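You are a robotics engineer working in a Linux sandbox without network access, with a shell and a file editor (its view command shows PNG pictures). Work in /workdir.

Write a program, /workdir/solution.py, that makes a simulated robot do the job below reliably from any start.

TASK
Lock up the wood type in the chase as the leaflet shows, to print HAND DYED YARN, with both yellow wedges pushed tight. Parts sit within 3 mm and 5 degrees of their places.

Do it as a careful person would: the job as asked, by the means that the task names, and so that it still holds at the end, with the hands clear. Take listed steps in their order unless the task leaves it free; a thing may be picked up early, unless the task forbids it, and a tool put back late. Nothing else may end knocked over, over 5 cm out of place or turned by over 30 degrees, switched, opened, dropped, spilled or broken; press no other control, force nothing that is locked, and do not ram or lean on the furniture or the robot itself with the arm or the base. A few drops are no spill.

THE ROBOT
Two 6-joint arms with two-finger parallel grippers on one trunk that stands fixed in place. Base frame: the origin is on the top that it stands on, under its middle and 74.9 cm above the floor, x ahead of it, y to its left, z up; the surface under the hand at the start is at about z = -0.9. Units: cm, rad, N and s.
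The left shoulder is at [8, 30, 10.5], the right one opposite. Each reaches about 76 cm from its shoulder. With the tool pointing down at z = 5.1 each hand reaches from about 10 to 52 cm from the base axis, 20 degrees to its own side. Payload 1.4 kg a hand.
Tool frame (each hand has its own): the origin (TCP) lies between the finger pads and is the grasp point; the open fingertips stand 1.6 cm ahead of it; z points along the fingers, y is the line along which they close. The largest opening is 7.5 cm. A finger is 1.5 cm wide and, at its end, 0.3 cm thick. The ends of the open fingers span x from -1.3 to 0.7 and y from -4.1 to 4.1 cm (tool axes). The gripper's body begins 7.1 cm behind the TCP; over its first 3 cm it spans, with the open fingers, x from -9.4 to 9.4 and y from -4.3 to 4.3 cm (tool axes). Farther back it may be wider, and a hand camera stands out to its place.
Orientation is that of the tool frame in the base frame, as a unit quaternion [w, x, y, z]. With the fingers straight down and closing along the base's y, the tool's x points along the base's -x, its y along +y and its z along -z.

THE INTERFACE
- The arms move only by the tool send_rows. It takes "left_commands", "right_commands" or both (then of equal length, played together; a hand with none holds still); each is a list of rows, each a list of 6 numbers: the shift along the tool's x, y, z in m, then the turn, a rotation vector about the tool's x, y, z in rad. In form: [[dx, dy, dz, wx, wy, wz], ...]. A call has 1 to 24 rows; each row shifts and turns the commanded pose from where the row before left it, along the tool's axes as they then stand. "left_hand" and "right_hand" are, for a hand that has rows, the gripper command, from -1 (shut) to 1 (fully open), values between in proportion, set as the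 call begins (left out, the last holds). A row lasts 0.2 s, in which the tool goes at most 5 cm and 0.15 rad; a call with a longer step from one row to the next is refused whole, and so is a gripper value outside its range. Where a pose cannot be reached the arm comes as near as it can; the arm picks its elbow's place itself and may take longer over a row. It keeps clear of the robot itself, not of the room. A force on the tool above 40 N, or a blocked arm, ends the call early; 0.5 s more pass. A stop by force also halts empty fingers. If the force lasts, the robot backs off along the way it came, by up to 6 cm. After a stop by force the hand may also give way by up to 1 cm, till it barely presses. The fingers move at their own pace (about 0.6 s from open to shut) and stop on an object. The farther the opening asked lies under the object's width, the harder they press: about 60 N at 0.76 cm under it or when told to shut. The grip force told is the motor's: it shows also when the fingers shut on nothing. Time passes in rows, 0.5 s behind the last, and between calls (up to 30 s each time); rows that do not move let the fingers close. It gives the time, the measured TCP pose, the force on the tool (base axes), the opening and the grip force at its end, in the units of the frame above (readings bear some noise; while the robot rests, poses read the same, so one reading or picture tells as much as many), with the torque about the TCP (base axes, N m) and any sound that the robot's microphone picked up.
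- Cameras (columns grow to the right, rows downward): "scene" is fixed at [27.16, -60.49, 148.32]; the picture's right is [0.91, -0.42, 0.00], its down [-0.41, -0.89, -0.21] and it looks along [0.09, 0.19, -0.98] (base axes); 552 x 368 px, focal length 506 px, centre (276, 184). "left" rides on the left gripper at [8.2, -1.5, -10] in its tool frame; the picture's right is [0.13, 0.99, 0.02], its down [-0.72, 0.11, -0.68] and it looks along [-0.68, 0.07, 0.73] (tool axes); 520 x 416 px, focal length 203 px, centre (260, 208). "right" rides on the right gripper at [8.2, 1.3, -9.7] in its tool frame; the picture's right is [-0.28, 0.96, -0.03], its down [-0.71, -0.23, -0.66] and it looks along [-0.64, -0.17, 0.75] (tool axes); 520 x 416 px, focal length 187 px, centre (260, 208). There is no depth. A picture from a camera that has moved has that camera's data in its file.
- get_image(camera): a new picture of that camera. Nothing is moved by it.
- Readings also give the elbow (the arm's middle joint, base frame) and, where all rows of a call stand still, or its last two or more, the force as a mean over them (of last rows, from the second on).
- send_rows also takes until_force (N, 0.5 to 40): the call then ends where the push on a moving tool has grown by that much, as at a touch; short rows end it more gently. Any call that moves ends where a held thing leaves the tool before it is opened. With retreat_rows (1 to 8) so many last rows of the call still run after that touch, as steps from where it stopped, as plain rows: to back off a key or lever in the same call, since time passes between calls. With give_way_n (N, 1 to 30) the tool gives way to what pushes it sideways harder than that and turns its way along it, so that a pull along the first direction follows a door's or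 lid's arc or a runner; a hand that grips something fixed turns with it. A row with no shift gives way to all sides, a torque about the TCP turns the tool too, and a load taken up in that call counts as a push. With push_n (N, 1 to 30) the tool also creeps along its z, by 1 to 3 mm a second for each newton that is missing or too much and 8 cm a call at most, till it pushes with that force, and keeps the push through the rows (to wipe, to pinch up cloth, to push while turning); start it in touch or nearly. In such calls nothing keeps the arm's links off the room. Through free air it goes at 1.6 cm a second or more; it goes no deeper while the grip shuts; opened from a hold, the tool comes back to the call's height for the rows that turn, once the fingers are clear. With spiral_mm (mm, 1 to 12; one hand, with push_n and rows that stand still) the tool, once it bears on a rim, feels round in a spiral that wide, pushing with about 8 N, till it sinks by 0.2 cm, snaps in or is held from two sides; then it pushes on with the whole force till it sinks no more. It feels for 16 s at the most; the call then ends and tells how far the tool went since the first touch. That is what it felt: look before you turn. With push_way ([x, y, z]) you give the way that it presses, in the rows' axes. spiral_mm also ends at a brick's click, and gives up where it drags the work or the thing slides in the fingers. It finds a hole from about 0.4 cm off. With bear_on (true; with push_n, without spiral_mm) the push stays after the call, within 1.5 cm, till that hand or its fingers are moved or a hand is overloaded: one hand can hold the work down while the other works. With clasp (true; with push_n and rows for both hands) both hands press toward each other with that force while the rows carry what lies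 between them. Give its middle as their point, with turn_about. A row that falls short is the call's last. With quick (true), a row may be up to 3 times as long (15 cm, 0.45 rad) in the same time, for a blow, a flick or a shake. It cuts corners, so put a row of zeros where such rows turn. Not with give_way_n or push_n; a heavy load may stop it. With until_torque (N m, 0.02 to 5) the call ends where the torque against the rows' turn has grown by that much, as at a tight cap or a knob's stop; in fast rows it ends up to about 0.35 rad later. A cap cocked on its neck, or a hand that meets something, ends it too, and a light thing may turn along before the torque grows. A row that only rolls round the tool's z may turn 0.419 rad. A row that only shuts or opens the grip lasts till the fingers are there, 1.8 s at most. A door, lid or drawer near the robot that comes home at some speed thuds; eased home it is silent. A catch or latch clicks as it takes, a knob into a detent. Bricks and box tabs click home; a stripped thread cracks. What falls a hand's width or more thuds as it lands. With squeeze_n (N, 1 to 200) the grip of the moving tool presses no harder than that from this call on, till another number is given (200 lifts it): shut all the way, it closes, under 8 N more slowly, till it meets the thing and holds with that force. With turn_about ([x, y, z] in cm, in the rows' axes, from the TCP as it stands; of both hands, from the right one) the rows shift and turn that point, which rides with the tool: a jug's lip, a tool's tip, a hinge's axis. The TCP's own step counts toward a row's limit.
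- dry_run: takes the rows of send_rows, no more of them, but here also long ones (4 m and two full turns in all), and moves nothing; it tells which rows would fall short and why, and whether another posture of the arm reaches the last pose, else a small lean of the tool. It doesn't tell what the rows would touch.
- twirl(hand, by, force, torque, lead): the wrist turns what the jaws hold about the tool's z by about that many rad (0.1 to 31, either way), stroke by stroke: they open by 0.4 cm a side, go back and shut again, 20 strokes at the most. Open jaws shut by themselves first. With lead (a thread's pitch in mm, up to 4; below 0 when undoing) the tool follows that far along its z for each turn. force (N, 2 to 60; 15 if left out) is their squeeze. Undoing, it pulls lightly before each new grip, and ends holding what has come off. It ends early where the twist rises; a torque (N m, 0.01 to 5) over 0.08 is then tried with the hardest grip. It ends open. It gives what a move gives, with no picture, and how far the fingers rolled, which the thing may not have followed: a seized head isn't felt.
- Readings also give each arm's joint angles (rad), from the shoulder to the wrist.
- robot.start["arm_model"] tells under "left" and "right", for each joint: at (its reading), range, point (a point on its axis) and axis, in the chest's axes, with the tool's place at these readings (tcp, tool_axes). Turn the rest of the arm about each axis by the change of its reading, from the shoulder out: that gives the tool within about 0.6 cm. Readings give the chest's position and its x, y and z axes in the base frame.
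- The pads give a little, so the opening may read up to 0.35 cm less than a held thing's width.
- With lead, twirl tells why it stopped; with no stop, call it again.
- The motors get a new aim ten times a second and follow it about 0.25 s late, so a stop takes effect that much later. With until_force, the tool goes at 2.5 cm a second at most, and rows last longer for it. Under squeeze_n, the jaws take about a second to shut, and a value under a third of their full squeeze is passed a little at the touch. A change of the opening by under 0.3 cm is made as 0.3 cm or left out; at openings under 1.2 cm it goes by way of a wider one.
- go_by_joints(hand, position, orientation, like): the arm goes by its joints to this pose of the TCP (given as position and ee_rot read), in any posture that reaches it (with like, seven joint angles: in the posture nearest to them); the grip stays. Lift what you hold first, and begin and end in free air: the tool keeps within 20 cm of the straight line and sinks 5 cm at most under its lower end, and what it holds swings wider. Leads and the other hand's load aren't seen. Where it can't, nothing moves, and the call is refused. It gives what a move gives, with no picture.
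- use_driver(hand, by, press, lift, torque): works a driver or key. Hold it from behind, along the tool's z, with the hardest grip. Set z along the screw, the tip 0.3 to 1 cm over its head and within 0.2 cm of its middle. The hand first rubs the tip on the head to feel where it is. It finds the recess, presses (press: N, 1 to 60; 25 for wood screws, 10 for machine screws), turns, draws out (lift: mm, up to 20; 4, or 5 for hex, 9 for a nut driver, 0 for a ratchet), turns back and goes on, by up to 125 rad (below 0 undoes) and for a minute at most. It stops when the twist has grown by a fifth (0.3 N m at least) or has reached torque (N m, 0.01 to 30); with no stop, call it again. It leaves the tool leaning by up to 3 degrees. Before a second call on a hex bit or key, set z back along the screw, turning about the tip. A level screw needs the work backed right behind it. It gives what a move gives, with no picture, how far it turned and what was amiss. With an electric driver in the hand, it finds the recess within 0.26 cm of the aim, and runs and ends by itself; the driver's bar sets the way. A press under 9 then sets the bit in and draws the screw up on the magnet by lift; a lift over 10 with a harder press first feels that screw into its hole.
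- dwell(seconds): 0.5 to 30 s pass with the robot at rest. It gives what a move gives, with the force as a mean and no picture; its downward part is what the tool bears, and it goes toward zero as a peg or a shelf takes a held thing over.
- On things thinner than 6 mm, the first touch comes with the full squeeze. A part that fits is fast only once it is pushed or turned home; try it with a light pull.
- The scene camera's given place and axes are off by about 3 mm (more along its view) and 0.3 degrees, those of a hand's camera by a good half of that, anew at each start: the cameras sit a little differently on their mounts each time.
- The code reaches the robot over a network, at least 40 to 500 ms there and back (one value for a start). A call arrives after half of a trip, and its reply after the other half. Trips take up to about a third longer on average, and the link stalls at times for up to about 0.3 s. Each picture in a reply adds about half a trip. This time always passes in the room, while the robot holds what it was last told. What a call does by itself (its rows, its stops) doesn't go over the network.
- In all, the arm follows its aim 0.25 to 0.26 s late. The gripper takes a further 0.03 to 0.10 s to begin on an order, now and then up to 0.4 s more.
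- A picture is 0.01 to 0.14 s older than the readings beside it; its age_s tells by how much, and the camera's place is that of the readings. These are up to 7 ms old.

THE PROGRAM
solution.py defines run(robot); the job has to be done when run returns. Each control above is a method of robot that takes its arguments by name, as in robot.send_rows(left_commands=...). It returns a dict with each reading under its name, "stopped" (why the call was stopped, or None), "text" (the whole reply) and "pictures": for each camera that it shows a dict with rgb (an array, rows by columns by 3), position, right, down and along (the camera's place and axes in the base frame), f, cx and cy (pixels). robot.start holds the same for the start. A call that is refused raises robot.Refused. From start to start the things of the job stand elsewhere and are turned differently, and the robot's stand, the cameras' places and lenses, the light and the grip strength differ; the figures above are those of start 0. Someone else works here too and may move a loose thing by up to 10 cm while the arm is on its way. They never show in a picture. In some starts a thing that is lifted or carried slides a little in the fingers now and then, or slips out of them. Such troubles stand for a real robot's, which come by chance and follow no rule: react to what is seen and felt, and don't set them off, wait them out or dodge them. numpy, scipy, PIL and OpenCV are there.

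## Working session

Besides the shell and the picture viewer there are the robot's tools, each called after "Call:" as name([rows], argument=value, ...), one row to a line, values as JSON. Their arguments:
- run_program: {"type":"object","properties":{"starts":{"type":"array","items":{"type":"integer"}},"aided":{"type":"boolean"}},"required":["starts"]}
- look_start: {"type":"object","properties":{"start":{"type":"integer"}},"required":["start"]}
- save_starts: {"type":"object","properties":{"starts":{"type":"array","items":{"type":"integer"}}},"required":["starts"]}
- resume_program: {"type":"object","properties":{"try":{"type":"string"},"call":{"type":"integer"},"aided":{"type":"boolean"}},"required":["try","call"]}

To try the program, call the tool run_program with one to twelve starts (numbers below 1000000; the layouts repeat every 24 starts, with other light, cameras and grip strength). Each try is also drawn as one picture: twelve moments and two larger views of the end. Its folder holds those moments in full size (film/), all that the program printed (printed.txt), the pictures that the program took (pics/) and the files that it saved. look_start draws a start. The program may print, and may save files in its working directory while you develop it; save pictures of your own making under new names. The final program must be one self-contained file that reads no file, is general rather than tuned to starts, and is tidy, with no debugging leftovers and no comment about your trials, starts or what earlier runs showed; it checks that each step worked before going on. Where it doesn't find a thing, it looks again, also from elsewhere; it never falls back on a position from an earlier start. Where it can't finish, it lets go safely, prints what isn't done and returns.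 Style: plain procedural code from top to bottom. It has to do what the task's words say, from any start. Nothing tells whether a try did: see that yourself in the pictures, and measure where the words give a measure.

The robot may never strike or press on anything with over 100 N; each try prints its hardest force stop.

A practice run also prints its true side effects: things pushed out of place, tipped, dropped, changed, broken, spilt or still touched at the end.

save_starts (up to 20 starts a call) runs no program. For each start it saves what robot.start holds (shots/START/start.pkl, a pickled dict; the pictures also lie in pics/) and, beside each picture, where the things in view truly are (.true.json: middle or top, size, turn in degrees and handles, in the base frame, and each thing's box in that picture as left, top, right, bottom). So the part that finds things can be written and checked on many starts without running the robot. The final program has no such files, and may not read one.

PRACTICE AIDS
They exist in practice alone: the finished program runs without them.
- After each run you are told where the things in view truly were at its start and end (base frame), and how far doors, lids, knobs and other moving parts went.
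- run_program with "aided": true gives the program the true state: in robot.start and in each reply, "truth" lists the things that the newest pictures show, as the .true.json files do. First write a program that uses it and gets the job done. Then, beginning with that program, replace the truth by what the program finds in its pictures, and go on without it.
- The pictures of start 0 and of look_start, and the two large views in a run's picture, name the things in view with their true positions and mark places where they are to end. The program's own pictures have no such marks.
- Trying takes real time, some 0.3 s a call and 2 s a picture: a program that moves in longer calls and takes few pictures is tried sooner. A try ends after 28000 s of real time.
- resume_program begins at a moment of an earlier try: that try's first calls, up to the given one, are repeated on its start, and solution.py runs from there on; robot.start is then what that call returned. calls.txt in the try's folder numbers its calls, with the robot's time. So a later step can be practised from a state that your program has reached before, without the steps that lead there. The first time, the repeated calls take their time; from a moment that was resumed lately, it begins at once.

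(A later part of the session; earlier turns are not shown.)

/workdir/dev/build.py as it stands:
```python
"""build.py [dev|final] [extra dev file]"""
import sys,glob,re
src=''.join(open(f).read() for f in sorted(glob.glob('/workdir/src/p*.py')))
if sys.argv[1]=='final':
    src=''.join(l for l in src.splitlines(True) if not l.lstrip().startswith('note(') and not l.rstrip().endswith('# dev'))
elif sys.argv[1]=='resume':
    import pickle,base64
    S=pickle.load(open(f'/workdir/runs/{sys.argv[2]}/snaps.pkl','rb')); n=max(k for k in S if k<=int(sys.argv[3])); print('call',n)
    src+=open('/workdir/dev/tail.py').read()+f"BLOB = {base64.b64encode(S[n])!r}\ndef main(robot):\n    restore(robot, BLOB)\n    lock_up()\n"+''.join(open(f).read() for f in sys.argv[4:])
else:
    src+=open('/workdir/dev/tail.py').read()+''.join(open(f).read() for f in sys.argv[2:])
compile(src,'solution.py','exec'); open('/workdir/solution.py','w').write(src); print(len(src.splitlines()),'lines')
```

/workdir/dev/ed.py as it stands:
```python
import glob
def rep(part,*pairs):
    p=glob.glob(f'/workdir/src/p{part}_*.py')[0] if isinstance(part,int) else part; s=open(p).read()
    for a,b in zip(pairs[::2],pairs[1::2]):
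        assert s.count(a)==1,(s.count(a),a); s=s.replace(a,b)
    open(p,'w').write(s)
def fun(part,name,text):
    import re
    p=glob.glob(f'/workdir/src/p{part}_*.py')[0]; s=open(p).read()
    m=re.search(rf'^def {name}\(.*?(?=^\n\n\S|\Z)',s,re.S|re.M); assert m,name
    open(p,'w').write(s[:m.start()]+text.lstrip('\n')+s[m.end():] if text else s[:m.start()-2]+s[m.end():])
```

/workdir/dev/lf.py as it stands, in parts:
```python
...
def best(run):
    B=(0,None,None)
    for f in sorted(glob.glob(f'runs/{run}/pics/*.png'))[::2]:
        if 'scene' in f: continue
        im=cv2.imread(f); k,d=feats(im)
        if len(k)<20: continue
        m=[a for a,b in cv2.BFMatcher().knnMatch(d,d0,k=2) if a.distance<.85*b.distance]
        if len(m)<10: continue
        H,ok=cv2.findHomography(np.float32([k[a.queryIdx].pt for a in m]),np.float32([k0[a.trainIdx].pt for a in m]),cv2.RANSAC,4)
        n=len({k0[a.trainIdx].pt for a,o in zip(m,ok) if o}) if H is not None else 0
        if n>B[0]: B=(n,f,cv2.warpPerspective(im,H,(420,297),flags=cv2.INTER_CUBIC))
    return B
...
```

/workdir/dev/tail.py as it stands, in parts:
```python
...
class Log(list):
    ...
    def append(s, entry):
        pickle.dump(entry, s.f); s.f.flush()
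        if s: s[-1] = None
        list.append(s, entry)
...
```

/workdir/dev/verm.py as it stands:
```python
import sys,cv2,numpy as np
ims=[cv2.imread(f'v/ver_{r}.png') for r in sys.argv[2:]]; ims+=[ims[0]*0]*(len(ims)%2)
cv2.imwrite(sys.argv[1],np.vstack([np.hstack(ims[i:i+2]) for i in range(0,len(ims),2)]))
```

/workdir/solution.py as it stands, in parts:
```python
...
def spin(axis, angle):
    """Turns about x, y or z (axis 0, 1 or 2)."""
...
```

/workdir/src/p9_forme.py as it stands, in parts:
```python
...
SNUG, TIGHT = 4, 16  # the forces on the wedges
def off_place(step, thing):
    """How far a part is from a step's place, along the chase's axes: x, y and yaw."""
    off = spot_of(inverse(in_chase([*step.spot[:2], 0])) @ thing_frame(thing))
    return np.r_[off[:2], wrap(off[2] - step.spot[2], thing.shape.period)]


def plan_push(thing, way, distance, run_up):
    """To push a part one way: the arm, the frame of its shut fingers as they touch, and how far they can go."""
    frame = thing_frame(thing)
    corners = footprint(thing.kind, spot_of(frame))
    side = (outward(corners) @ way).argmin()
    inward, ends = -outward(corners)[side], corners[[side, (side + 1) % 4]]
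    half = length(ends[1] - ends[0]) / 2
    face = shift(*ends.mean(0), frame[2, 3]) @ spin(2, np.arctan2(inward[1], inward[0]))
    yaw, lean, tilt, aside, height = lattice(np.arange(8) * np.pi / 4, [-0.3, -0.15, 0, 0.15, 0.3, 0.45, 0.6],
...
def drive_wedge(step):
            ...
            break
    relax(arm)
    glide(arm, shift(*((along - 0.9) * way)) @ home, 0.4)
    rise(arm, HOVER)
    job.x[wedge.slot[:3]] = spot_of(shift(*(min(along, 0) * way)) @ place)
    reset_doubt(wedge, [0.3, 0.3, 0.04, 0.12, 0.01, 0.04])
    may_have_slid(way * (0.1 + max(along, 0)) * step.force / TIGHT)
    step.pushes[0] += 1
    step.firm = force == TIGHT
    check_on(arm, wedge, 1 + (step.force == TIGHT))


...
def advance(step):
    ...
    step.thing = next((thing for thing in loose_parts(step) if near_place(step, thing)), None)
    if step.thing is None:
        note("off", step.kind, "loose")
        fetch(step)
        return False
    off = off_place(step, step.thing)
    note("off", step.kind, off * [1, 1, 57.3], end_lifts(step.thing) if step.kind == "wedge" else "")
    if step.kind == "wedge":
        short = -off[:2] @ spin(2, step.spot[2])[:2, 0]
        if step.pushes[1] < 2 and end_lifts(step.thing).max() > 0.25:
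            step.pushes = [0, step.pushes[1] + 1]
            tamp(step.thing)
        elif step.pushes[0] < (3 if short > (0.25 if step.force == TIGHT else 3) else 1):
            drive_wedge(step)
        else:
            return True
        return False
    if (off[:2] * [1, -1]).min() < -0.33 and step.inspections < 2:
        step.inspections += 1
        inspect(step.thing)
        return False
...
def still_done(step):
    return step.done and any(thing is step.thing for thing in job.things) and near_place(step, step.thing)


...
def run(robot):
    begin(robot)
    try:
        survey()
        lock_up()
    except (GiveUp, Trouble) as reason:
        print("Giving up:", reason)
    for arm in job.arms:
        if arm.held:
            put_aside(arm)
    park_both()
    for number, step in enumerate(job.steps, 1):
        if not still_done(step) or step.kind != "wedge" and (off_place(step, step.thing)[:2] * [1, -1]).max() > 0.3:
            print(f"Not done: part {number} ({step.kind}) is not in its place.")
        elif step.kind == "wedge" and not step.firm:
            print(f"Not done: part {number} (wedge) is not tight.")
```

View /workdir/v/a.png

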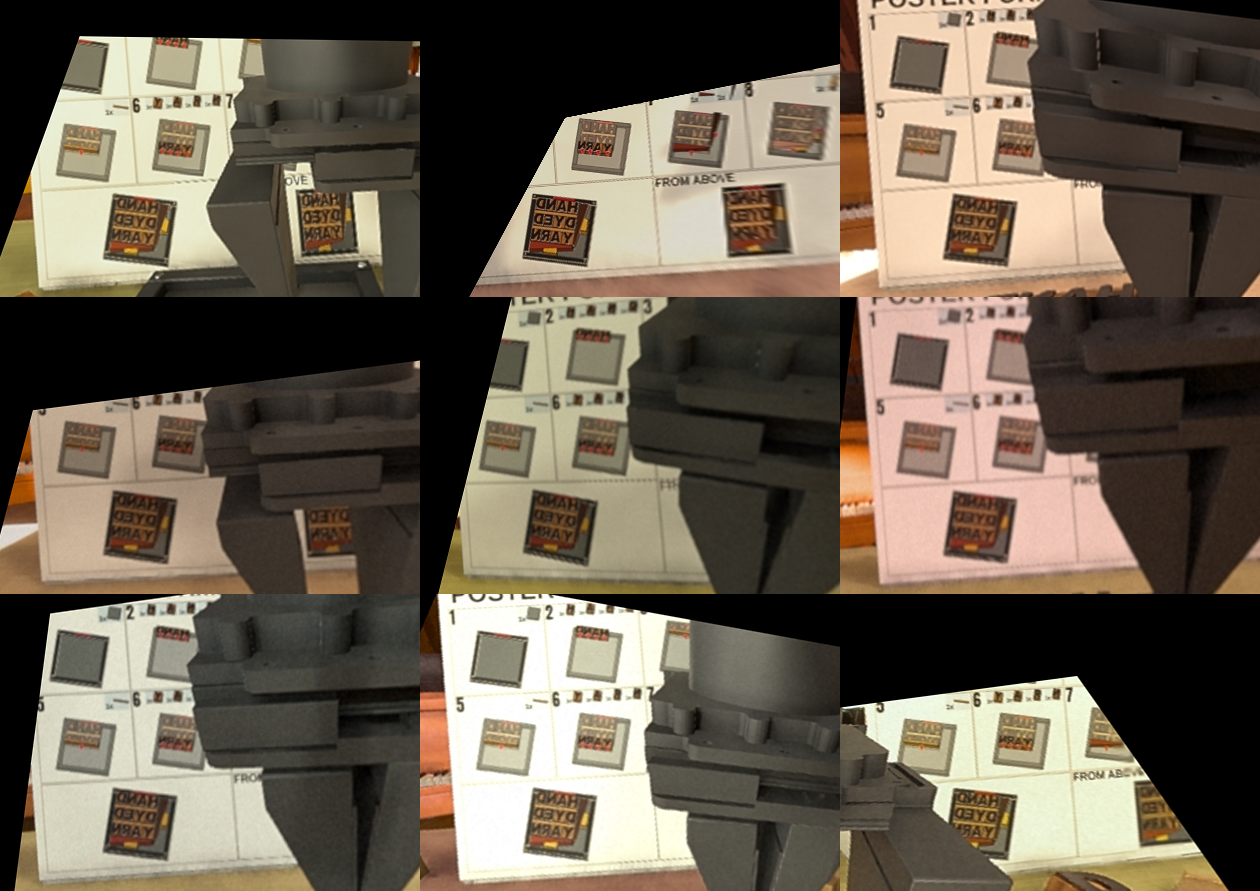

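```bash
cd /workdir && python - <<'E'
exec(open('dev/ed.py').read())
rep('src/p9_forme.py','''def plan_push(thing, way, distance, run_up):''','''def shortfall(step):
    """How far a step's part has yet to be pushed."""
    off = off_place(step, step.thing)[:2]
    return -off @ spin(2, step.spot[2])[:2, 0] if step.kind == "wedge" else (off * [1, -1]).max()


def plan_push(thing, way, distance, run_up):''',
'''    step.firm = force == TIGHT
''','''    step.firm = force > (SNUG + TIGHT) / 2
''',
'''        short = -off[:2] @ spin(2, step.spot[2])[:2, 0]
''','',
'''(3 if short > (0.25''','''(3 if shortfall(step) > (0.25''',
'''        if not still_done(step) or step.kind != "wedge" and (off_place(step, step.thing)[:2] * [1, -1]).max() > 0.3:
''','''        # The dark taper shows poorly in the chase, but its wedge gets home only if the taper is home too.
        if not still_done(step) or step.kind != "dark taper" and shortfall(step) > 0.3:
''')
E
python dev/build.py final && python dev/lint.py; diff solution.py dev/solution_037.py.txt; cp solution.py dev/solution_038.py.txt
```

```text
2563 lines
unused top {'run'}
unused attrs set()
long lines 0 120
['    best.lead, best.outline = best.score - max(rivals, default=0), footprint(best.kind, best.spot)', 'def footprint(kind, spot, margin=0):', '    taken = [footprint(thing.kind, job.x[thing.slot[:3]]) for thing in known] + FEET + job.phantoms', '              if not any(overlap(footprint(kinds[0], spot_of(near)), other) for other in taken)]', '            find.score -= 0.1 * any(overlap(footprint(find.kind, find.spot, 0.5), other, 0.01) for other in taken)', '        rivals = [thing for thing in job.things if overlap(find.outline, footprint(thing.kind, job.x[thing.slot[:3]]))]', '    outline, side, share = footprint(thing.kind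, spot_of(frame)), around.astype(int), around % 1', '    corners = footprint(thing.kind, spot_of(frame))', '            job.phantoms.append(footprint(thing.kind, job.x[thing.slot[:3]]))', '        print("Giving up:", reason)', '            print(f"Not done: part {number} ({step.kind}) is not in its place.")', '            print(f"Not done: part {number} (wedge) is not tight.")']
2165,2170d2164
< def shortfall(step):
<     """How far a step's part has yet to be pushed."""
<     off = off_place(step, step.thing)[:2]
<     return -off @ spin(2, step.spot[2])[:2, 0] if step.kind == "wedge" else (off * [1, -1]).max()
< 
< 
2280c2274
<     step.firm = force > (SNUG + TIGHT) / 2
---
>     step.firm = force == TIGHT
2460a2455
>         short = -off[:2] @ spin(2, step.spot[2])[:2, 0]
2464c2459
<         elif step.pushes[0] < (3 if shortfall(step) > (0.25 if step.force == TIGHT else 3) else 1):
---
>         elif step.pushes[0] < (3 if short > (0.25 if step.force == TIGHT else 3) else 1):
2559,2560c2554
<         # The dark taper shows poorly in the chase, but its wedge gets home only if the taper is home too.
<         if not still_done(step) or step.kind != "dark taper" and shortfall(step) > 0.3:
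---
>         if not still_done(step) or step.kind != "wedge" and (off_place(step, step.thing)[:2] * [1, -1]).max() > 0.3:
```

Call:
run_program(starts=[71,72,73,74,75,76,77,78,79,80])

```text
start 71: the program ran to its end; ended at 1821 s after 746 calls; force stops 0; side effects: none; picture: runs/038_start71/film.png
truly, at the start (base frame, cm): iron chase middle [28.5, 1.2, 0.0], turned -80.0 degrees; letter d block middle [10.8, 3.8, 0.3], turned 98.0 degrees; letter n block middle [42.2, -19.5, 0.3], turned -120.0 degrees; letter a block middle [14.3, 36.5, 0.3], turned -123.0 degrees; letter h block middle [8.9, -2.2, 0.3], turned 23.0 degrees; furniture strip middle [21.4, -19.9, 0.0], turned 19.0 degrees; letter d block middle [44.2, -6.9, 0.3], turned 165.0 degrees; letter e block middle [51.5, 21.3, 0.3], turned -10.0 degrees; letter y block middle [25.0, 35.0, 0.3], turned -91.0 degrees; letter d block middle [18.4, 16.9, 0.3], turned 86.0 degrees; furniture strip middle [40.0, -29.2, 0.0], turned -110.0 degrees; letter n block middle [28.2, 27.9, 0.3], turned 13.0 degrees; letter r block middle [48.4, -32.3, 0.3], turned 114.0 degrees; letter a block middle [42.3, 15.2, 0.3], turned 156.0 degrees; letter y block middle [1.2, 14.0, 0.3], turned 108.0 degrees; dark taper stick middle [26.3, -33.9, 0.0], turned -3.0 degrees
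truly, at the end (base frame, cm): iron chase middle [28.5, 1.2, 0.0], turned -80.0 degrees; letter d block middle [34.0, 8.7, 0.8], turned -80.0 degrees; letter n block middle [24.0, 7.0, 0.8], turned -80.0 degrees; letter a block middle [25.0, 1.2, 0.8], turned -80.0 degrees; letter h block middle [35.7, -0.6, 0.8], turned -80.0 degrees; furniture strip middle [27.3, 2.7, 0.5], turned 100.0 degrees; letter d block middle [30.7, -1.5, 0.8], turned -80.0 degrees; letter e block middle [29.5, 4.9, 0.8], turned -80.0 degrees; letter y block middle [30.1, 1.8, 0.8], turned -80.0 degrees; letter d block middle [29.0, 7.8, 0.8], turned -80.0 degrees; furniture strip middle [32.3, 3.6, 0.5], turned -80.0 degrees; letter n block middle [34.6, 5.7, 0.8], turned -80.0 degrees; letter r block middle [24.5, 4.2, 0.8], turned -80.0 degrees; letter a block middle [35.1, 2.6, 0.8], turned -80.0 degrees; letter y block middle [25.6, -2.2, 0.8], turned -80.0 degrees; dark taper stick middle [31.2, -4.4, 0.5], turned 10.0 degrees

start 72: the program ran to its end; ended at 2007 s after 829 calls; force stops 0; side effects: none; picture: runs/038_start72/film.png
truly, at the start (base frame, cm): iron chase middle [44.9, -22.7, 0.0], turned -31.0 degrees; letter d block middle [15.0, -24.6, 0.3], turned 140.0 degrees; letter n block middle [66.8, -18.4, 0.3], turned -104.0 degrees; letter a block middle [42.6, -3.5, 0.3], turned 3.0 degrees; letter h block middle [35.4, -7.1, 0.3], turned 16.0 degrees; furniture strip middle [57.6, -28.7, 0.0], turned 60.0 degrees; letter d block middle [31.1, -36.2, 0.3], turned -168.0 degrees; letter e block middle [63.8, -51.5, 0.3], turned 160.0 degrees; letter y block middle [34.2, 0.5, 0.3], turned -32.0 degrees; letter d block middle [13.4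, 2.3, 0.3], turned 54.0 degrees; furniture strip middle [36.1, -44.9, 0.0], turned 42.0 degrees; letter n block middle [10.6, -15.4, 0.3], turned 86.0 degrees; letter r block middle [20.5, -38.3, 0.3], turned 10.0 degrees; letter a block middle [28.7, -13.4, 0.3], turned 54.0 degrees; letter y block middle [76.2, -25.7, 0.3], turned -38.0 degrees; dark taper stick middle [63.6, -33.3, 0.0], turned 54.0 degrees
truly, at the end (base frame, cm): iron chase middle [44.9, -22.7, 0.0], turned -31.0 degrees; letter d block middle [48.6, -22.9, 0.8], turned -31.0 degrees; letter n block middle [37.1, -22.3, 0.8], turned -31.0 degrees; letter a block middle [48.5, -16.5, 0.8], turned -31.0 degrees; letter h block middle [51.4, -18.2, 0.8], turned -31.0 degrees; furniture strip middle [42.9, -22.6, 0.6], turned -31.0 degrees; letter d block middle [42.8, -13.0, 0.8], turned -31.0 degrees; letter e block middle [42.7, -19.3, 0.8], turned -31.0 degrees; letter y block middle [45.6, -21.0, 0.8], turned -31.0 degrees; letter d block middle [40.0, -17.7, 0.8], turned -31.0 degrees; furniture strip middle [45.7, -17.9, 0.6], turned -31.0 degrees; letter n block middle [45.6, -14.7, 0.8], turned 149.0 degrees; letter r block middle [39.7, -23.9, 0.8], turned -31.0 degrees; letter a block middle [42.5, -25.5, 0.8], turned -31.0 degrees; letter y block middle [45.6, -27.4, 0.8], turned -31.0 degrees; dark taper stick middle [52.1, -23.4, 1.2], turned 59.0 degrees
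Not done: part 17 (wedge) is not tight.

start 73: the program ran to its end; ended at 2192 s after 925 calls; force stops 0; side effects: none; picture: runs/038_start73/film.png
truly, at the start (base frame, cm): iron chase middle [29.9, -21.9, 0.0], turned -42.0 degrees; letter d block middle [16.9, 13.2, 0.3], turned 135.0 degrees; letter n block middle [30.5, -0.5, 0.3], turned -29.0 degrees; letter a block middle [22.6, -5.7, 0.3], turned 137.0 degrees; letter h block middle [39.8, -8.4, 0.3], turned -145.0 degrees; furniture strip middle [30.3, -55.6, 0.0], turned -12.0 degrees; letter d block middle [66.5, -45.9, 0.3], turned -27.0 degrees; letter e block middle [25.3, -44.0, 0.3], turned 109.0 degrees; letter y block middle [21.1, -37.7, 0.3], turned -141.0 degrees; letter d block middle [50.0, -22.8, 0.3], turned 29.0 degrees; furniture strip middle [45.3, -38.9, 0.0], turned 49.0 degrees; letter n block middle [-9.5, -21.3, 0.3], turned -89.0 degrees; letter r block middle [47.0, -15.8, 0.3], turned -143.0 degrees; letter a block middle [-8.1, -5.3, 0.3], turned -32.0 degrees; letter y block middle [66.0, -30.9, 0.3], turned 150.0 degrees; dark taper stick middle [36.1, -39.0, 0.0], turned 49.0 degrees
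truly, at the end (base frame, cm): iron chase middle [29.9, -21.9, 0.0], turned -42.0 degrees; letter d block middle [25.6, -15.5, 0.9], turned -42.0 degrees; letter n block middle [32.2, -13.5, 0.9], turned 138.0 degrees; letter a block middle [35.0, -15.9, 0.9], turned -42.0 degrees; letter h block middle [37.7, -18.4, 0.9], turned 138.0 degrees; furniture strip middle [27.7, -21.3, 0.6], turned -42.0 degrees; letter d block middle [33.8, -22.8, 0.9], turned -42.0 degrees; letter e block middle [28.2, -17.8, 0.9], turned -42.0 degrees; letter y block middle [30.9, -20.2, 0.9], turned -42.0 degrees; letter d block middle [29.6, -11.1, 0.9], turned -42.0 degrees; furniture strip middle [31.7, -16.9, 0.6], turned -42.0 degrees; letter n block middle [21.6, -19.8, 0.9], turned -42.0 degrees; letter r block middle [24.1, -22.0, 0.9], turned -42.0 degrees; letter a block middle [26.7, -24.4, 0.9], turned -42.0 degrees; letter y block middle [29.7, -27.0, 0.9], turned -42.0 degrees; dark taper stick middle [36.4, -25.1, 0.6], turned 48.0 degrees

start 74: the program ran to its end; ended at 1896 s after 776 calls; force stops 0; side effects: none; picture: runs/038_start74/film.png
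truly, at the start (base frame, cm): iron chase middle [31.4, 4.7, 0.1], turned -98.0 degrees; letter d block middle [32.8, 31.2, 0.4], turned -92.0 degrees; letter n block middle [48.1, 9.4, 0.4], turned -60.0 degrees; letter a block middle [53.2, 32.2, 0.4], turned 171.0 degrees; letter h block middle [44.6, -8.9, 0.4], turned 36.0 degrees; furniture strip middle [14.9, -9.6, 0.1], turned 2.0 degrees; letter d block middle [20.3, 25.8, 0.4], turned -100.0 degrees; letter e block middle [26.2, 25.3, 0.4], turned -3.0 degrees; letter y block middle [33.9, 23.8, 0.4], turned -91.0 degrees; letter d block middle [1.4, -17.9, 0.4], turned -61.0 degrees; furniture strip middle [22.8, -20.1, 0.1], turned 166.0 degrees; letter n block middle [47.4, 26.0, 0.4], turned -12.0 degrees; letter r block middle [46.3, 2.5, 0.4], turned 79.0 degrees; letter a block middle [28.8, 37.7, 0.4], turned -168.0 degrees; letter y block middle [10.0, 10.0, 0.4], turned -144.0 degrees; dark taper stick middle [31.1, -13.7, 0.1], turned 172.0 degrees
truly, at the end (base frame, cm): iron chase middle [31.4, 4.7, 0.1], turned -98.0 degrees; letter d block middle [34.0, 11.3, 0.9], turned -98.0 degrees; letter n block middle [39.0, 7.3, 0.9], turned -98.0 degrees; letter a block middle [27.8, 5.8, 0.9], turned -98.0 degrees; letter h block middle [38.1, 0.5, 0.9], turned 82.0 degrees; furniture strip middle [36.1, 5.9, 0.7], turned -98.0 degrees; letter d block middle [39.5, 10.6, 0.9], turned -98.0 degrees; letter e block middle [33.6, 8.2, 0.9], turned -98.0 degrees; letter y block middle [33.2, 4.8, 0.9], turned -98.0 degrees; letter d block middle [32.7, 1.3, 0.9], turned -98.0 degrees; furniture strip middle [30.6, 6.7, 0.7], turned -98.0 degrees; letter n block middle [28.6, 12.1, 0.9], turned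 -98.0 degrees; letter r block middle [28.2, 9.1, 0.9], turned -98.0 degrees; letter a block middle [38.6, 3.9, 0.9], turned -98.0 degrees; letter y block middle [27.3, 2.2, 0.9], turned -98.0 degrees; dark taper stick middle [32.3, -2.0, 0.7], turned -8.0 degrees

start 75: the program ran to its end; ended at 1936 s after 767 calls; force stops 0; side effects: none; picture: runs/038_start75/film.png
truly, at the start (base frame, cm): iron chase middle [34.3, -0.2, 0.4], turned -93.0 degrees; letter d block middle [48.2, 32.9, 0.7], turned 130.0 degrees; letter n block middle [53.4, 27.2, 0.7], turned -103.0 degrees; letter a block middle [35.5, -30.0, 0.7], turned 102.0 degrees; letter h block middle [42.3, -16.8, 0.7], turned 76.0 degrees; furniture strip middle [23.0, -37.0, 0.5], turned -152.0 degrees; letter d block middle [16.1, -5.5, 0.7], turned 109.0 degrees; letter e block middle [25.6, 18.6, 0.7], turned -103.0 degrees; letter y block middle [49.8, 17.7, 0.7], turned -51.0 degrees; letter d block middle [36.9, 16.9, 0.7], turned 141.0 degrees; furniture strip middle [25.1, -22.7, 0.5], turned 168.0 degrees; letter n block middle [40.9, -22.7, 0.7], turned -105.0 degrees; letter r block middle [33.5, -20.2, 0.7], turned -106.0 degrees; letter a block middle [30.7, 28.9, 0.7], turned -172.0 degrees; letter y block middle [18.2, 13.0, 0.7], turned 38.0 degrees; dark taper stick middle [41.6, -40.9, 0.5], turned 8.0 degrees
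truly, at the end (base frame, cm): iron chase middle [34.3, -0.2, 0.4], turned -93.0 degrees; letter d block middle [35.9, -3.6, 1.3], turned -93.0 degrees; letter n block middle [30.8, 7.0, 1.3], turned -93.0 degrees; letter a block middle [41.6, -0.4, 1.3], turned -93.0 degrees; letter h block middle [41.4, -3.9, 1.3], turned 87.0 degrees; furniture strip middle [33.4, 1.7, 1.0], turned -93.0 degrees; letter d block middle [36.4, 6.7, 1.3], turned -93.0 degrees; letter e block middle [36.2, 3.4, 1.3], turned -93.0 degrees; letter y block middle [30.4, -3.1, 1.3], turned -93.0 degrees; letter d block middle [41.9, 6.4, 1.3], turned -93.0 degrees; furniture strip middle [38.9, 1.4, 1.0], turned -93.0 degrees; letter n block middle [41.8, 3.1, 1.3], turned -93.0 degrees; letter r block middle [30.7, 3.9, 1.3], turned -93.0 degrees; letter a block middle [30.5, 0.6, 1.3], turned -93.0 degrees; letter y block middle [36.1, 0.0, 1.3], turned -93.0 degrees; dark taper stick middle [35.8, -6.9, 1.0], turned -3.0 degrees

start 76: the program ran to its end; ended at 2126 s after 821 calls; force stops 0; side effects: none; picture: runs/038_start76/film.png
truly, at the start (base frame, cm): iron chase middle [37.7, -16.8, 0.3], turned -56.0 degrees; letter d block middle [39.6, -40.7, 0.6], turned 141.0 degrees; letter n block middle [13.9, -21.4, 0.6], turned -109.0 degrees; letter a block middle [9.4, -14.4, 0.6], turned -11.0 degrees; letter h block middle [50.3, -46.5, 0.6], turned -64.0 degrees; furniture strip middle [36.5, -35.6, 0.3], turned -137.0 degrees; letter d block middle [74.6, -26.3, 0.6], turned -84.0 degrees; letter e block middle [33.5, 4.9, 0.6], turned 146.0 degrees; letter y block middle [19.3, -7.5, 0.6], turned 15.0 degrees; letter d block middle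 [12.1, -0.9, 0.6], turned 28.0 degrees; furniture strip middle [58.1, -57.7, 0.3], turned 136.0 degrees; letter n block middle [21.9, 16.0, 0.6], turned -3.0 degrees; letter r block middle [57.6, -41.8, 0.6], turned 2.0 degrees; letter a block middle [37.6, 13.4, 0.6], turned 139.0 degrees; letter y block middle [-5.5, -8.2, 0.6], turned -131.0 degrees; dark taper stick middle [58.1, -32.8, 0.3], turned -39.0 degrees
truly, at the end (base frame, cm): iron chase middle [37.7, -16.8, 0.3], turned -56.0 degrees; letter d block middle [39.8, -7.3, 1.1], turned -56.0 degrees; letter n block middle [30.9, -13.1, 1.1], turned -56.0 degrees; letter a block middle [43.5, -12.7, 1.1], turned -56.0 degrees; letter h block middle [45.4, -15.5, 1.1], turned 124.0 degrees; furniture strip middle [40.4, -12.9, 0.8], turned -56.0 degrees; letter d block middle [40.9, -18.5, 1.1], turned -56.0 degrees; letter e block middle [37.1, -12.8, 1.1], turned -56.0 degrees; letter y block middle [38.9, -15.6, 1.1], turned -56.0 degrees; letter d block middle [35.4, -10.2, 1.1], turned -56.0 degrees; furniture strip middle [35.9, -15.8, 0.8], turned 124.0 degrees; letter n block middle [41.6, -10.0, 1.1], turned 124.0 degrees; letter r block middle [32.6, -15.7, 1.1], turned -56.0 degrees; letter a block middle [34.3, -18.3, 1.1], turned -56.0 degrees; letter y block middle [36.3, -21.3, 1.1], turned -56.0 degrees; dark taper stick middle [42.7, -21.1, 0.8], turned 34.0 degrees

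start 77: the program ran to its end; ended at 1964 s after 750 calls; force stops 1, the hardest at 40 N; side effects: none; picture: runs/038_start77/film.png
truly, at the start (base frame, cm): iron chase middle [41.0, -18.7, 0.1], turned -47.0 degrees; letter d block middle [46.5, -2.7, 0.4], turned -48.0 degrees; letter n block middle [37.1, 10.6, 0.4], turned -148.0 degrees; letter a block middle [63.0, -35.8, 0.4], turned -165.0 degrees; letter h block middle [65.1, -54.7, 0.4], turned 98.0 degrees; furniture strip middle [51.0, -42.0, 0.1], turned -121.0 degrees; letter d block middle [9.0, -9.0, 0.4], turned -161.0 degrees; letter e block middle [-2.6, -10.8, 0.4], turned 145.0 degrees; letter y block middle [37.5, 2.3, 0.4], turned 128.0 degrees; letter d block middle [64.6, -28.7, 0.4], turned 109.0 degrees; furniture strip middle [43.4, -40.2, 0.1], turned -104.0 degrees; letter n block middle [25.5, -37.4, 0.4], turned -165.0 degrees; letter r block middle [15.5, -20.9, 0.4], turned 33.0 degrees; letter a block middle [22.2, -12.3, 0.4], turned 24.0 degrees; letter y block middle [31.7, -5.7, 0.4], turned -26.0 degrees; dark taper stick middle [28.2, -27.8, 0.1], turned -41.0 degrees
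truly, at the end (base frame, cm): iron chase middle [40.9, -18.7, 0.1], turned -47.0 degrees; letter d block middle [37.7, -12.5, 0.9], turned -47.0 degrees; letter n block middle [33.7, -16.1, 0.9], turned -47.0 degrees; letter a block middle [37.9, -20.7, 0.9], turned -47.0 degrees; letter h block middle [48.3, -16.2, 0.9], turned 133.0 degrees; furniture strip middle [43.0, -14.4, 0.6], turned -47.0 degrees; letter d block middle [41.6, -8.9, 0.9], turned -47.0 degrees; letter e block middle [39.8, -14.8, 0.9], turned -47.0 degrees; letter y block middle [42.0, -17.3, 0.9], turned -47.0 degrees; letter d block middle [44.4, -19.8, 0.9], turned -47.0 degrees; furniture strip middle [39.1, -18.0, 0.6], turned -47.0 degrees; letter n block middle [43.8, -11.3, 0.9], turned 133.0 degrees; letter r block middle [35.8, -18.3, 0.9], turned -47.0 degrees; letter a block middle [46.1, -13.8, 0.9], turned -47.0 degrees; letter y block middle [40.3, -23.3, 0.9], turned -47.0 degrees; dark taper stick middle [46.6, -22.1, 0.6], turned 43.0 degrees

start 78: the program ran to its end; ended at 1876 s after 788 calls; force stops 0; side effects: none; picture: runs/038_start78/film.png
truly, at the start (base frame, cm): iron chase middle [38.5, -16.5, 0.8], turned -29.0 degrees; letter d block middle [19.7, -18.3, 1.0], turned 152.0 degrees; letter n block middle [27.2, -5.0, 1.0], turned 110.0 degrees; letter a block middle [41.3, -0.2, 1.0], turned -75.0 degrees; letter h block middle [56.4, -11.0, 1.0], turned 46.0 degrees; furniture strip middle [51.0, -37.5, 0.8], turned -131.0 degrees; letter d block middle [75.8, -21.9, 1.0], turned -116.0 degrees; letter e block middle [2.8, -15.9, 1.0], turned 6.0 degrees; letter y block middle [32.4, -31.0, 1.0], turned 52.0 degrees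; letter d block middle [21.1, -8.4, 1.0], turned -145.0 degrees; furniture strip middle [50.0, -26.4, 0.8], turned 37.0 degrees; letter n block middle [18.3, -27.9, 1.0], turned -64.0 degrees; letter r block middle [62.7, -31.5, 1.0], turned -98.0 degrees; letter a block middle [23.1, 9.7, 1.0], turned 156.0 degrees; letter y block middle [15.6, 16.1, 1.0], turned -124.0 degrees; dark taper stick middle [68.4, -45.5, 0.8], turned 102.0 degrees
truly, at the end (base frame, cm): iron chase middle [38.5, -16.5, 0.8], turned -29.0 degrees; letter d block middle [36.1, -7.3, 1.5], turned -29.0 degrees; letter n block middle [38.9, -8.9, 1.5], turned -29.0 degrees; letter a block middle [36.3, -19.3, 1.5], turned -29.0 degrees; letter h block middle [44.6, -12.0, 1.5], turned -29.0 degrees; furniture strip middle [39.1, -11.9, 1.3], turned 151.0 degrees; letter d block middle [42.0, -16.5, 1.5], turned -29.0 degrees; letter e block middle [36.2, -13.3, 1.5], turned -29.0 degrees; letter y block middle [39.0, -14.9, 1.5], turned -29.0 degrees; letter d block middle [33.6, -11.9, 1.5], turned -29.0 degrees; furniture strip middle [36.5, -16.5, 1.3], turned -29.0 degrees; letter n block middle [31.0, -16.4, 1.5], turned -29.0 degrees; letter r block middle [33.6, -17.8, 1.5], turned -29.0 degrees; letter a block middle [41.7, -10.4, 1.5], turned -29.0 degrees; letter y block middle [39.3, -21.0, 1.5], turned -29.0 degrees; dark taper stick middle [44.7, -18.0, 1.3], turned 61.0 degrees

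start 79: the program ran to its end; ended at 1063 s after 371 calls; force stops 0; side effects: none; picture: runs/038_start79/film.png
truly, at the start (base frame, cm): iron chase middle [41.0, -19.7, 0.9], turned -38.0 degrees; letter d block middle [81.5, -21.2, 1.2], turned 28.0 degrees; letter n block middle [33.2, 1.0, 1.2], turned 123.0 degrees; letter h block middle [24.2, -37.8, 1.2], turned -104.0 degrees; furniture strip middle [56.8, -30.4, 0.9], turned -120.0 degrees; letter e block middle [14.7, -19.6, 1.2], turned -29.0 degrees; letter y block middle [0.2, -14.5, 1.2], turned 81.0 degrees; letter d block middle [22.1, 13.3, 1.2], turned -22.0 degrees; furniture strip middle [78.5, -38.0, 0.9], turned 63.0 degrees; letter n block middle [33.6, -46.2, 1.2], turned 37.0 degrees; letter r block middle [15.5, -4.5, 1.2], turned 110.0 degrees; letter a block middle [13.8, 9.5, 1.2], turned -67.0 degrees; letter y block middle [27.1, -9.9, 1.2], turned 169.0 degrees; dark taper stick middle [32.7, -34.8, 0.9], turned -24.0 degrees; red taper stick middle [63.1, -56.3, 0.9], turned 153.0 degrees; wedge quoin middle [63.3, -17.0, 1.0], turned -50.0 degrees
truly, at the end (base frame, cm): iron chase middle [41.0, -19.7, 0.9], turned -38.0 degrees; letter d block middle [85.6, -25.3, 1.2], turned 64.0 degrees; letter n block middle [42.7, -11.6, 1.7], turned -38.0 degrees; letter a block middle [17.8, -29.6, 1.2], turned 110.0 degrees; letter h block middle [48.2, -15.9, 1.7], turned -38.0 degrees; furniture strip middle [42.4, -14.9, 1.4], turned 142.0 degrees; letter d block middle [36.6, -14.0, 1.7], turned -38.0 degrees; letter e block middle [39.2, -16.0, 1.7], turned -38.0 degrees; letter y block middle [41.9, -18.1, 1.7], turned -38.0 degrees; letter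 d block middle [40.0, -9.6, 1.7], turned -38.0 degrees; furniture strip middle [78.5, -38.0, 0.9], turned 63.0 degrees; letter n block middle [33.6, -46.2, 1.2], turned 37.0 degrees; letter r block middle [15.5, -4.5, 1.2], turned 110.0 degrees; letter a block middle [45.4, -13.8, 1.7], turned -38.0 degrees; letter y block middle [27.1, -9.9, 1.2], turned 169.0 degrees; dark taper stick middle [35.0, -39.9, 0.9], turned -23.0 degrees
Giving up: the D cannot be reached
Not done: part 9 (D) is not in its place.
Not done: part 10 (strip) is not in its place.
Not done: part 11 (N) is not in its place.
Not done: part 12 (R) is not in its place.
Not done: part 13 (A) is not in its place.
Not done: part 14 (Y) is not in its place.
Not done: part 15 (dark taper) is not in its place.
Not done: part 16 (red taper) is not in its place.
Not done: part 17 (wedge) is not in its place.
Not done: part 18 (wedge) is not in its place.

start 80: the program ran to its end; ended at 1647 s after 706 calls; force stops 0; side effects: none; picture: runs/038_start80/film.png
truly, at the start (base frame, cm): iron chase middle [36.3, -28.6, 0.6], turned -79.0 degrees; letter d block middle [50.1, -22.8, 0.9], turned 17.0 degrees; letter n block middle [35.3, -14.5, 0.9], turned -117.0 degrees; letter a block middle [27.5, 0.4, 0.9], turned 79.0 degrees; letter h block middle [22.8, -66.3, 0.9], turned -52.0 degrees; furniture strip middle [25.1, -47.1, 0.7], turned 5.0 degrees; letter d block middle [20.7, -13.7, 0.9], turned 11.0 degrees; letter e block middle [49.2, -54.9, 0.9], turned 72.0 degrees; letter y block middle [46.3, 2.0, 0.9], turned 151.0 degrees; letter d block middle [21.7, -40.5, 0.9], turned 161.0 degrees; furniture strip middle [57.0, -62.6, 0.7], turned 13.0 degrees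; letter n block middle [17.3, -24.2, 0.9], turned 68.0 degrees; letter r block middle [12.0, -2.8, 0.9], turned 36.0 degrees; letter a block middle [43.6, -44.8, 0.9], turned 136.0 degrees; letter y block middle [52.2, -43.1, 0.9], turned -97.0 degrees; dark taper stick middle [33.3, -57.1, 0.7], turned 20.0 degrees
truly, at the end (base frame, cm): iron chase middle [36.3, -28.6, 0.6], turned -79.0 degrees; letter d block middle [41.8, -20.9, 1.4], turned -79.0 degrees; letter n block middle [42.4, -24.0, 1.4], turned 101.0 degrees; letter a block middle [43.1, -27.2, 1.4], turned -79.0 degrees; letter h block middle [43.7, -30.4, 1.4], turned -79.0 degrees; furniture strip middle [40.2, -26.1, 1.2], turned -79.0 degrees; letter d block middle [38.6, -31.3, 1.4], turned -79.0 degrees; letter e block middle [37.3, -24.9, 1.4], turned -79.0 degrees; letter y block middle [33.5, -32.2, 1.4], turned -79.0 degrees; letter d block middle [36.8, -21.9, 1.4], turned -79.0 degrees; furniture strip middle [35.1, -27.1, 1.2], turned -79.0 degrees; letter n block middle [31.7, -22.8, 1.4], turned 101.0 degrees; letter r block middle [32.2, -25.7, 1.4], turned -79.0 degrees; letter a block middle [32.8, -28.7, 1.4], turned -79.0 degrees; letter y block middle [37.9, -28.0, 1.4], turned -79.0 degrees; dark taper stick middle [39.2, -34.4, 1.2], turned 11.0 degrees
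```

```bash
cd /workdir; (python dev/ver.py 038_start7{1,2,3,4,5}) > /tmp/a 2>&1 & python dev/ver.py 038_start{76,77,78,80} >/dev/null; wait; cd /workdir; python dev/verm.py v/m1.png 038_start7{1,2,3,4,5,6,7,8} 038_start80; python -c "
import cv2; im=cv2.imread('v/m1.png'); cv2.imwrite('v/m1.png',cv2.resize(im,None,fx=.8,fy=.8,interpolation=cv2.INTER_AREA))"; ls runs/038_start72/pics/*.png | tail -24 | xargs -n1 basename | tr '\n' ' '
```

```text
773_right.png 775_right.png 780_right.png 782_right.png 785_right.png 792_right.png 794_right.png 802_right.png 804_right.png 814_right.png 816_right.png 819_right.png 821_right.png 828_right.png 833_right.png 840_right.png 842_right.png 852_right.png 855_right.png 864_right.png 866_right.png 868_right.png 883_right.png 885_right.png 
```

View /workdir/v/m1.png

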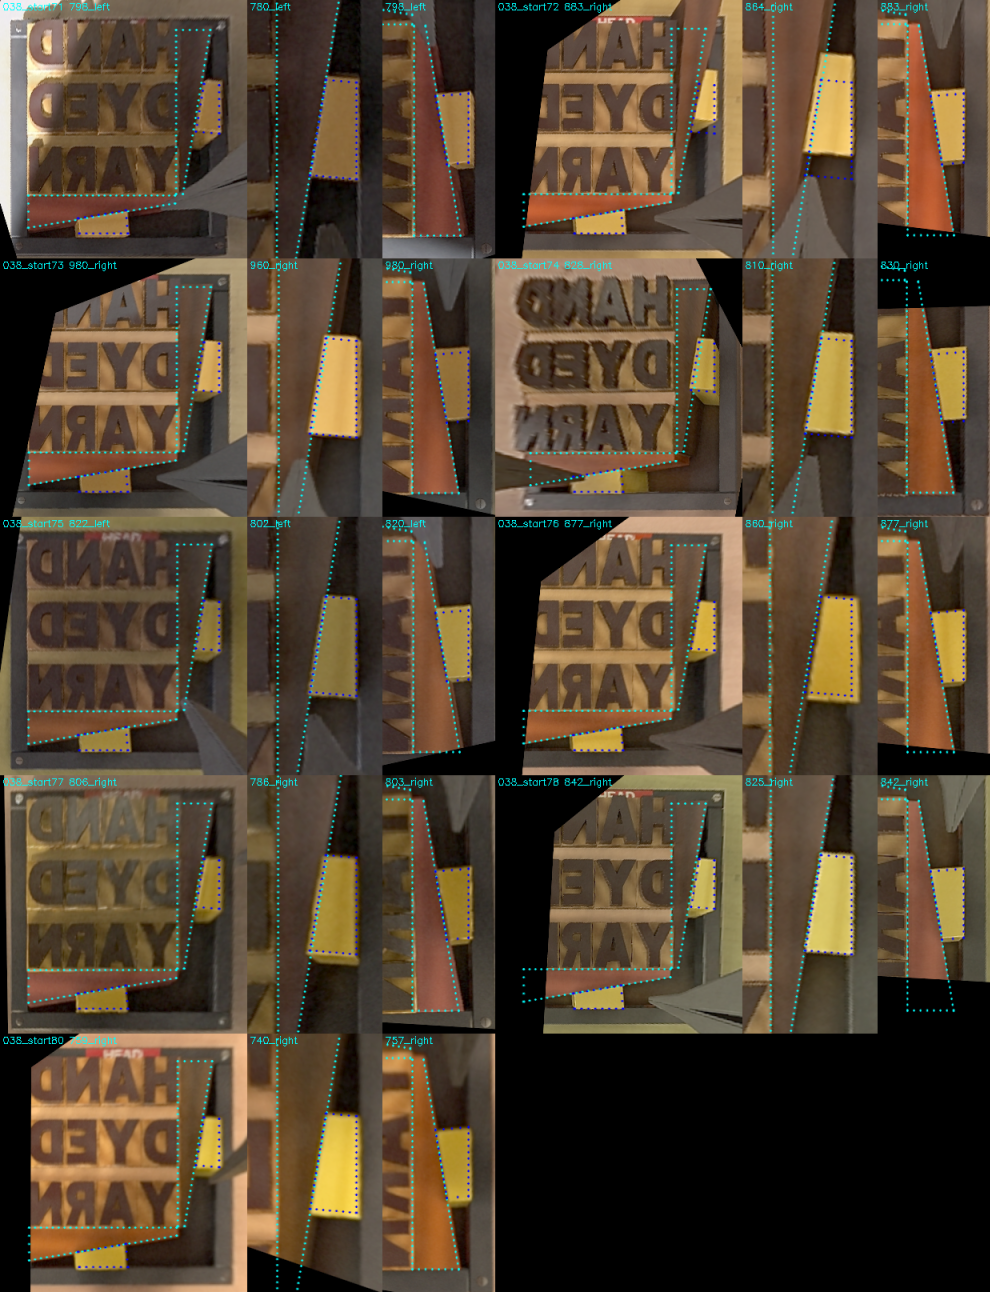

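```bash
cd /workdir && cat > dev/pm.py <<'E'
# pm.py RUN FROM TO [scale] [cols] : montage of the program's pictures
import sys,glob,os,cv2,numpy as np
run,a,b=sys.argv[1],int(sys.argv[2]),int(sys.argv[3]); k=float(sys.argv[4]) if len(sys.argv)>4 else .5; c=int(sys.argv[5]) if len(sys.argv)>5 else 5
num=lambda f:int(os.path.basename(f).split('_')[0]); ims=[]
for f in sorted(glob.glob(f'runs/{run}/pics/*.png'),key=num):
    if a<=num(f)<=b and 'scene' not in f:
        im=cv2.resize(cv2.imread(f)[::-1,::-1][90:],None,fx=k,fy=k,interpolation=cv2.INTER_AREA); im=(255*(im/255)**.7).astype(np.uint8); cv2.putText(im,os.path.basename(f)[:-4],(2,12),0,.45,(0,255,255)); ims.append(im)
print(len(ims)); ims+=[ims[0]*0]*(-len(ims)%c); cv2.imwrite('v/a.png',np.vstack([np.hstack(ims[i:i+c]) for i in range(0,len(ims),c)]))
E
python dev/pm.py 038_start72 695 782 .5 5
```

```text
20
```

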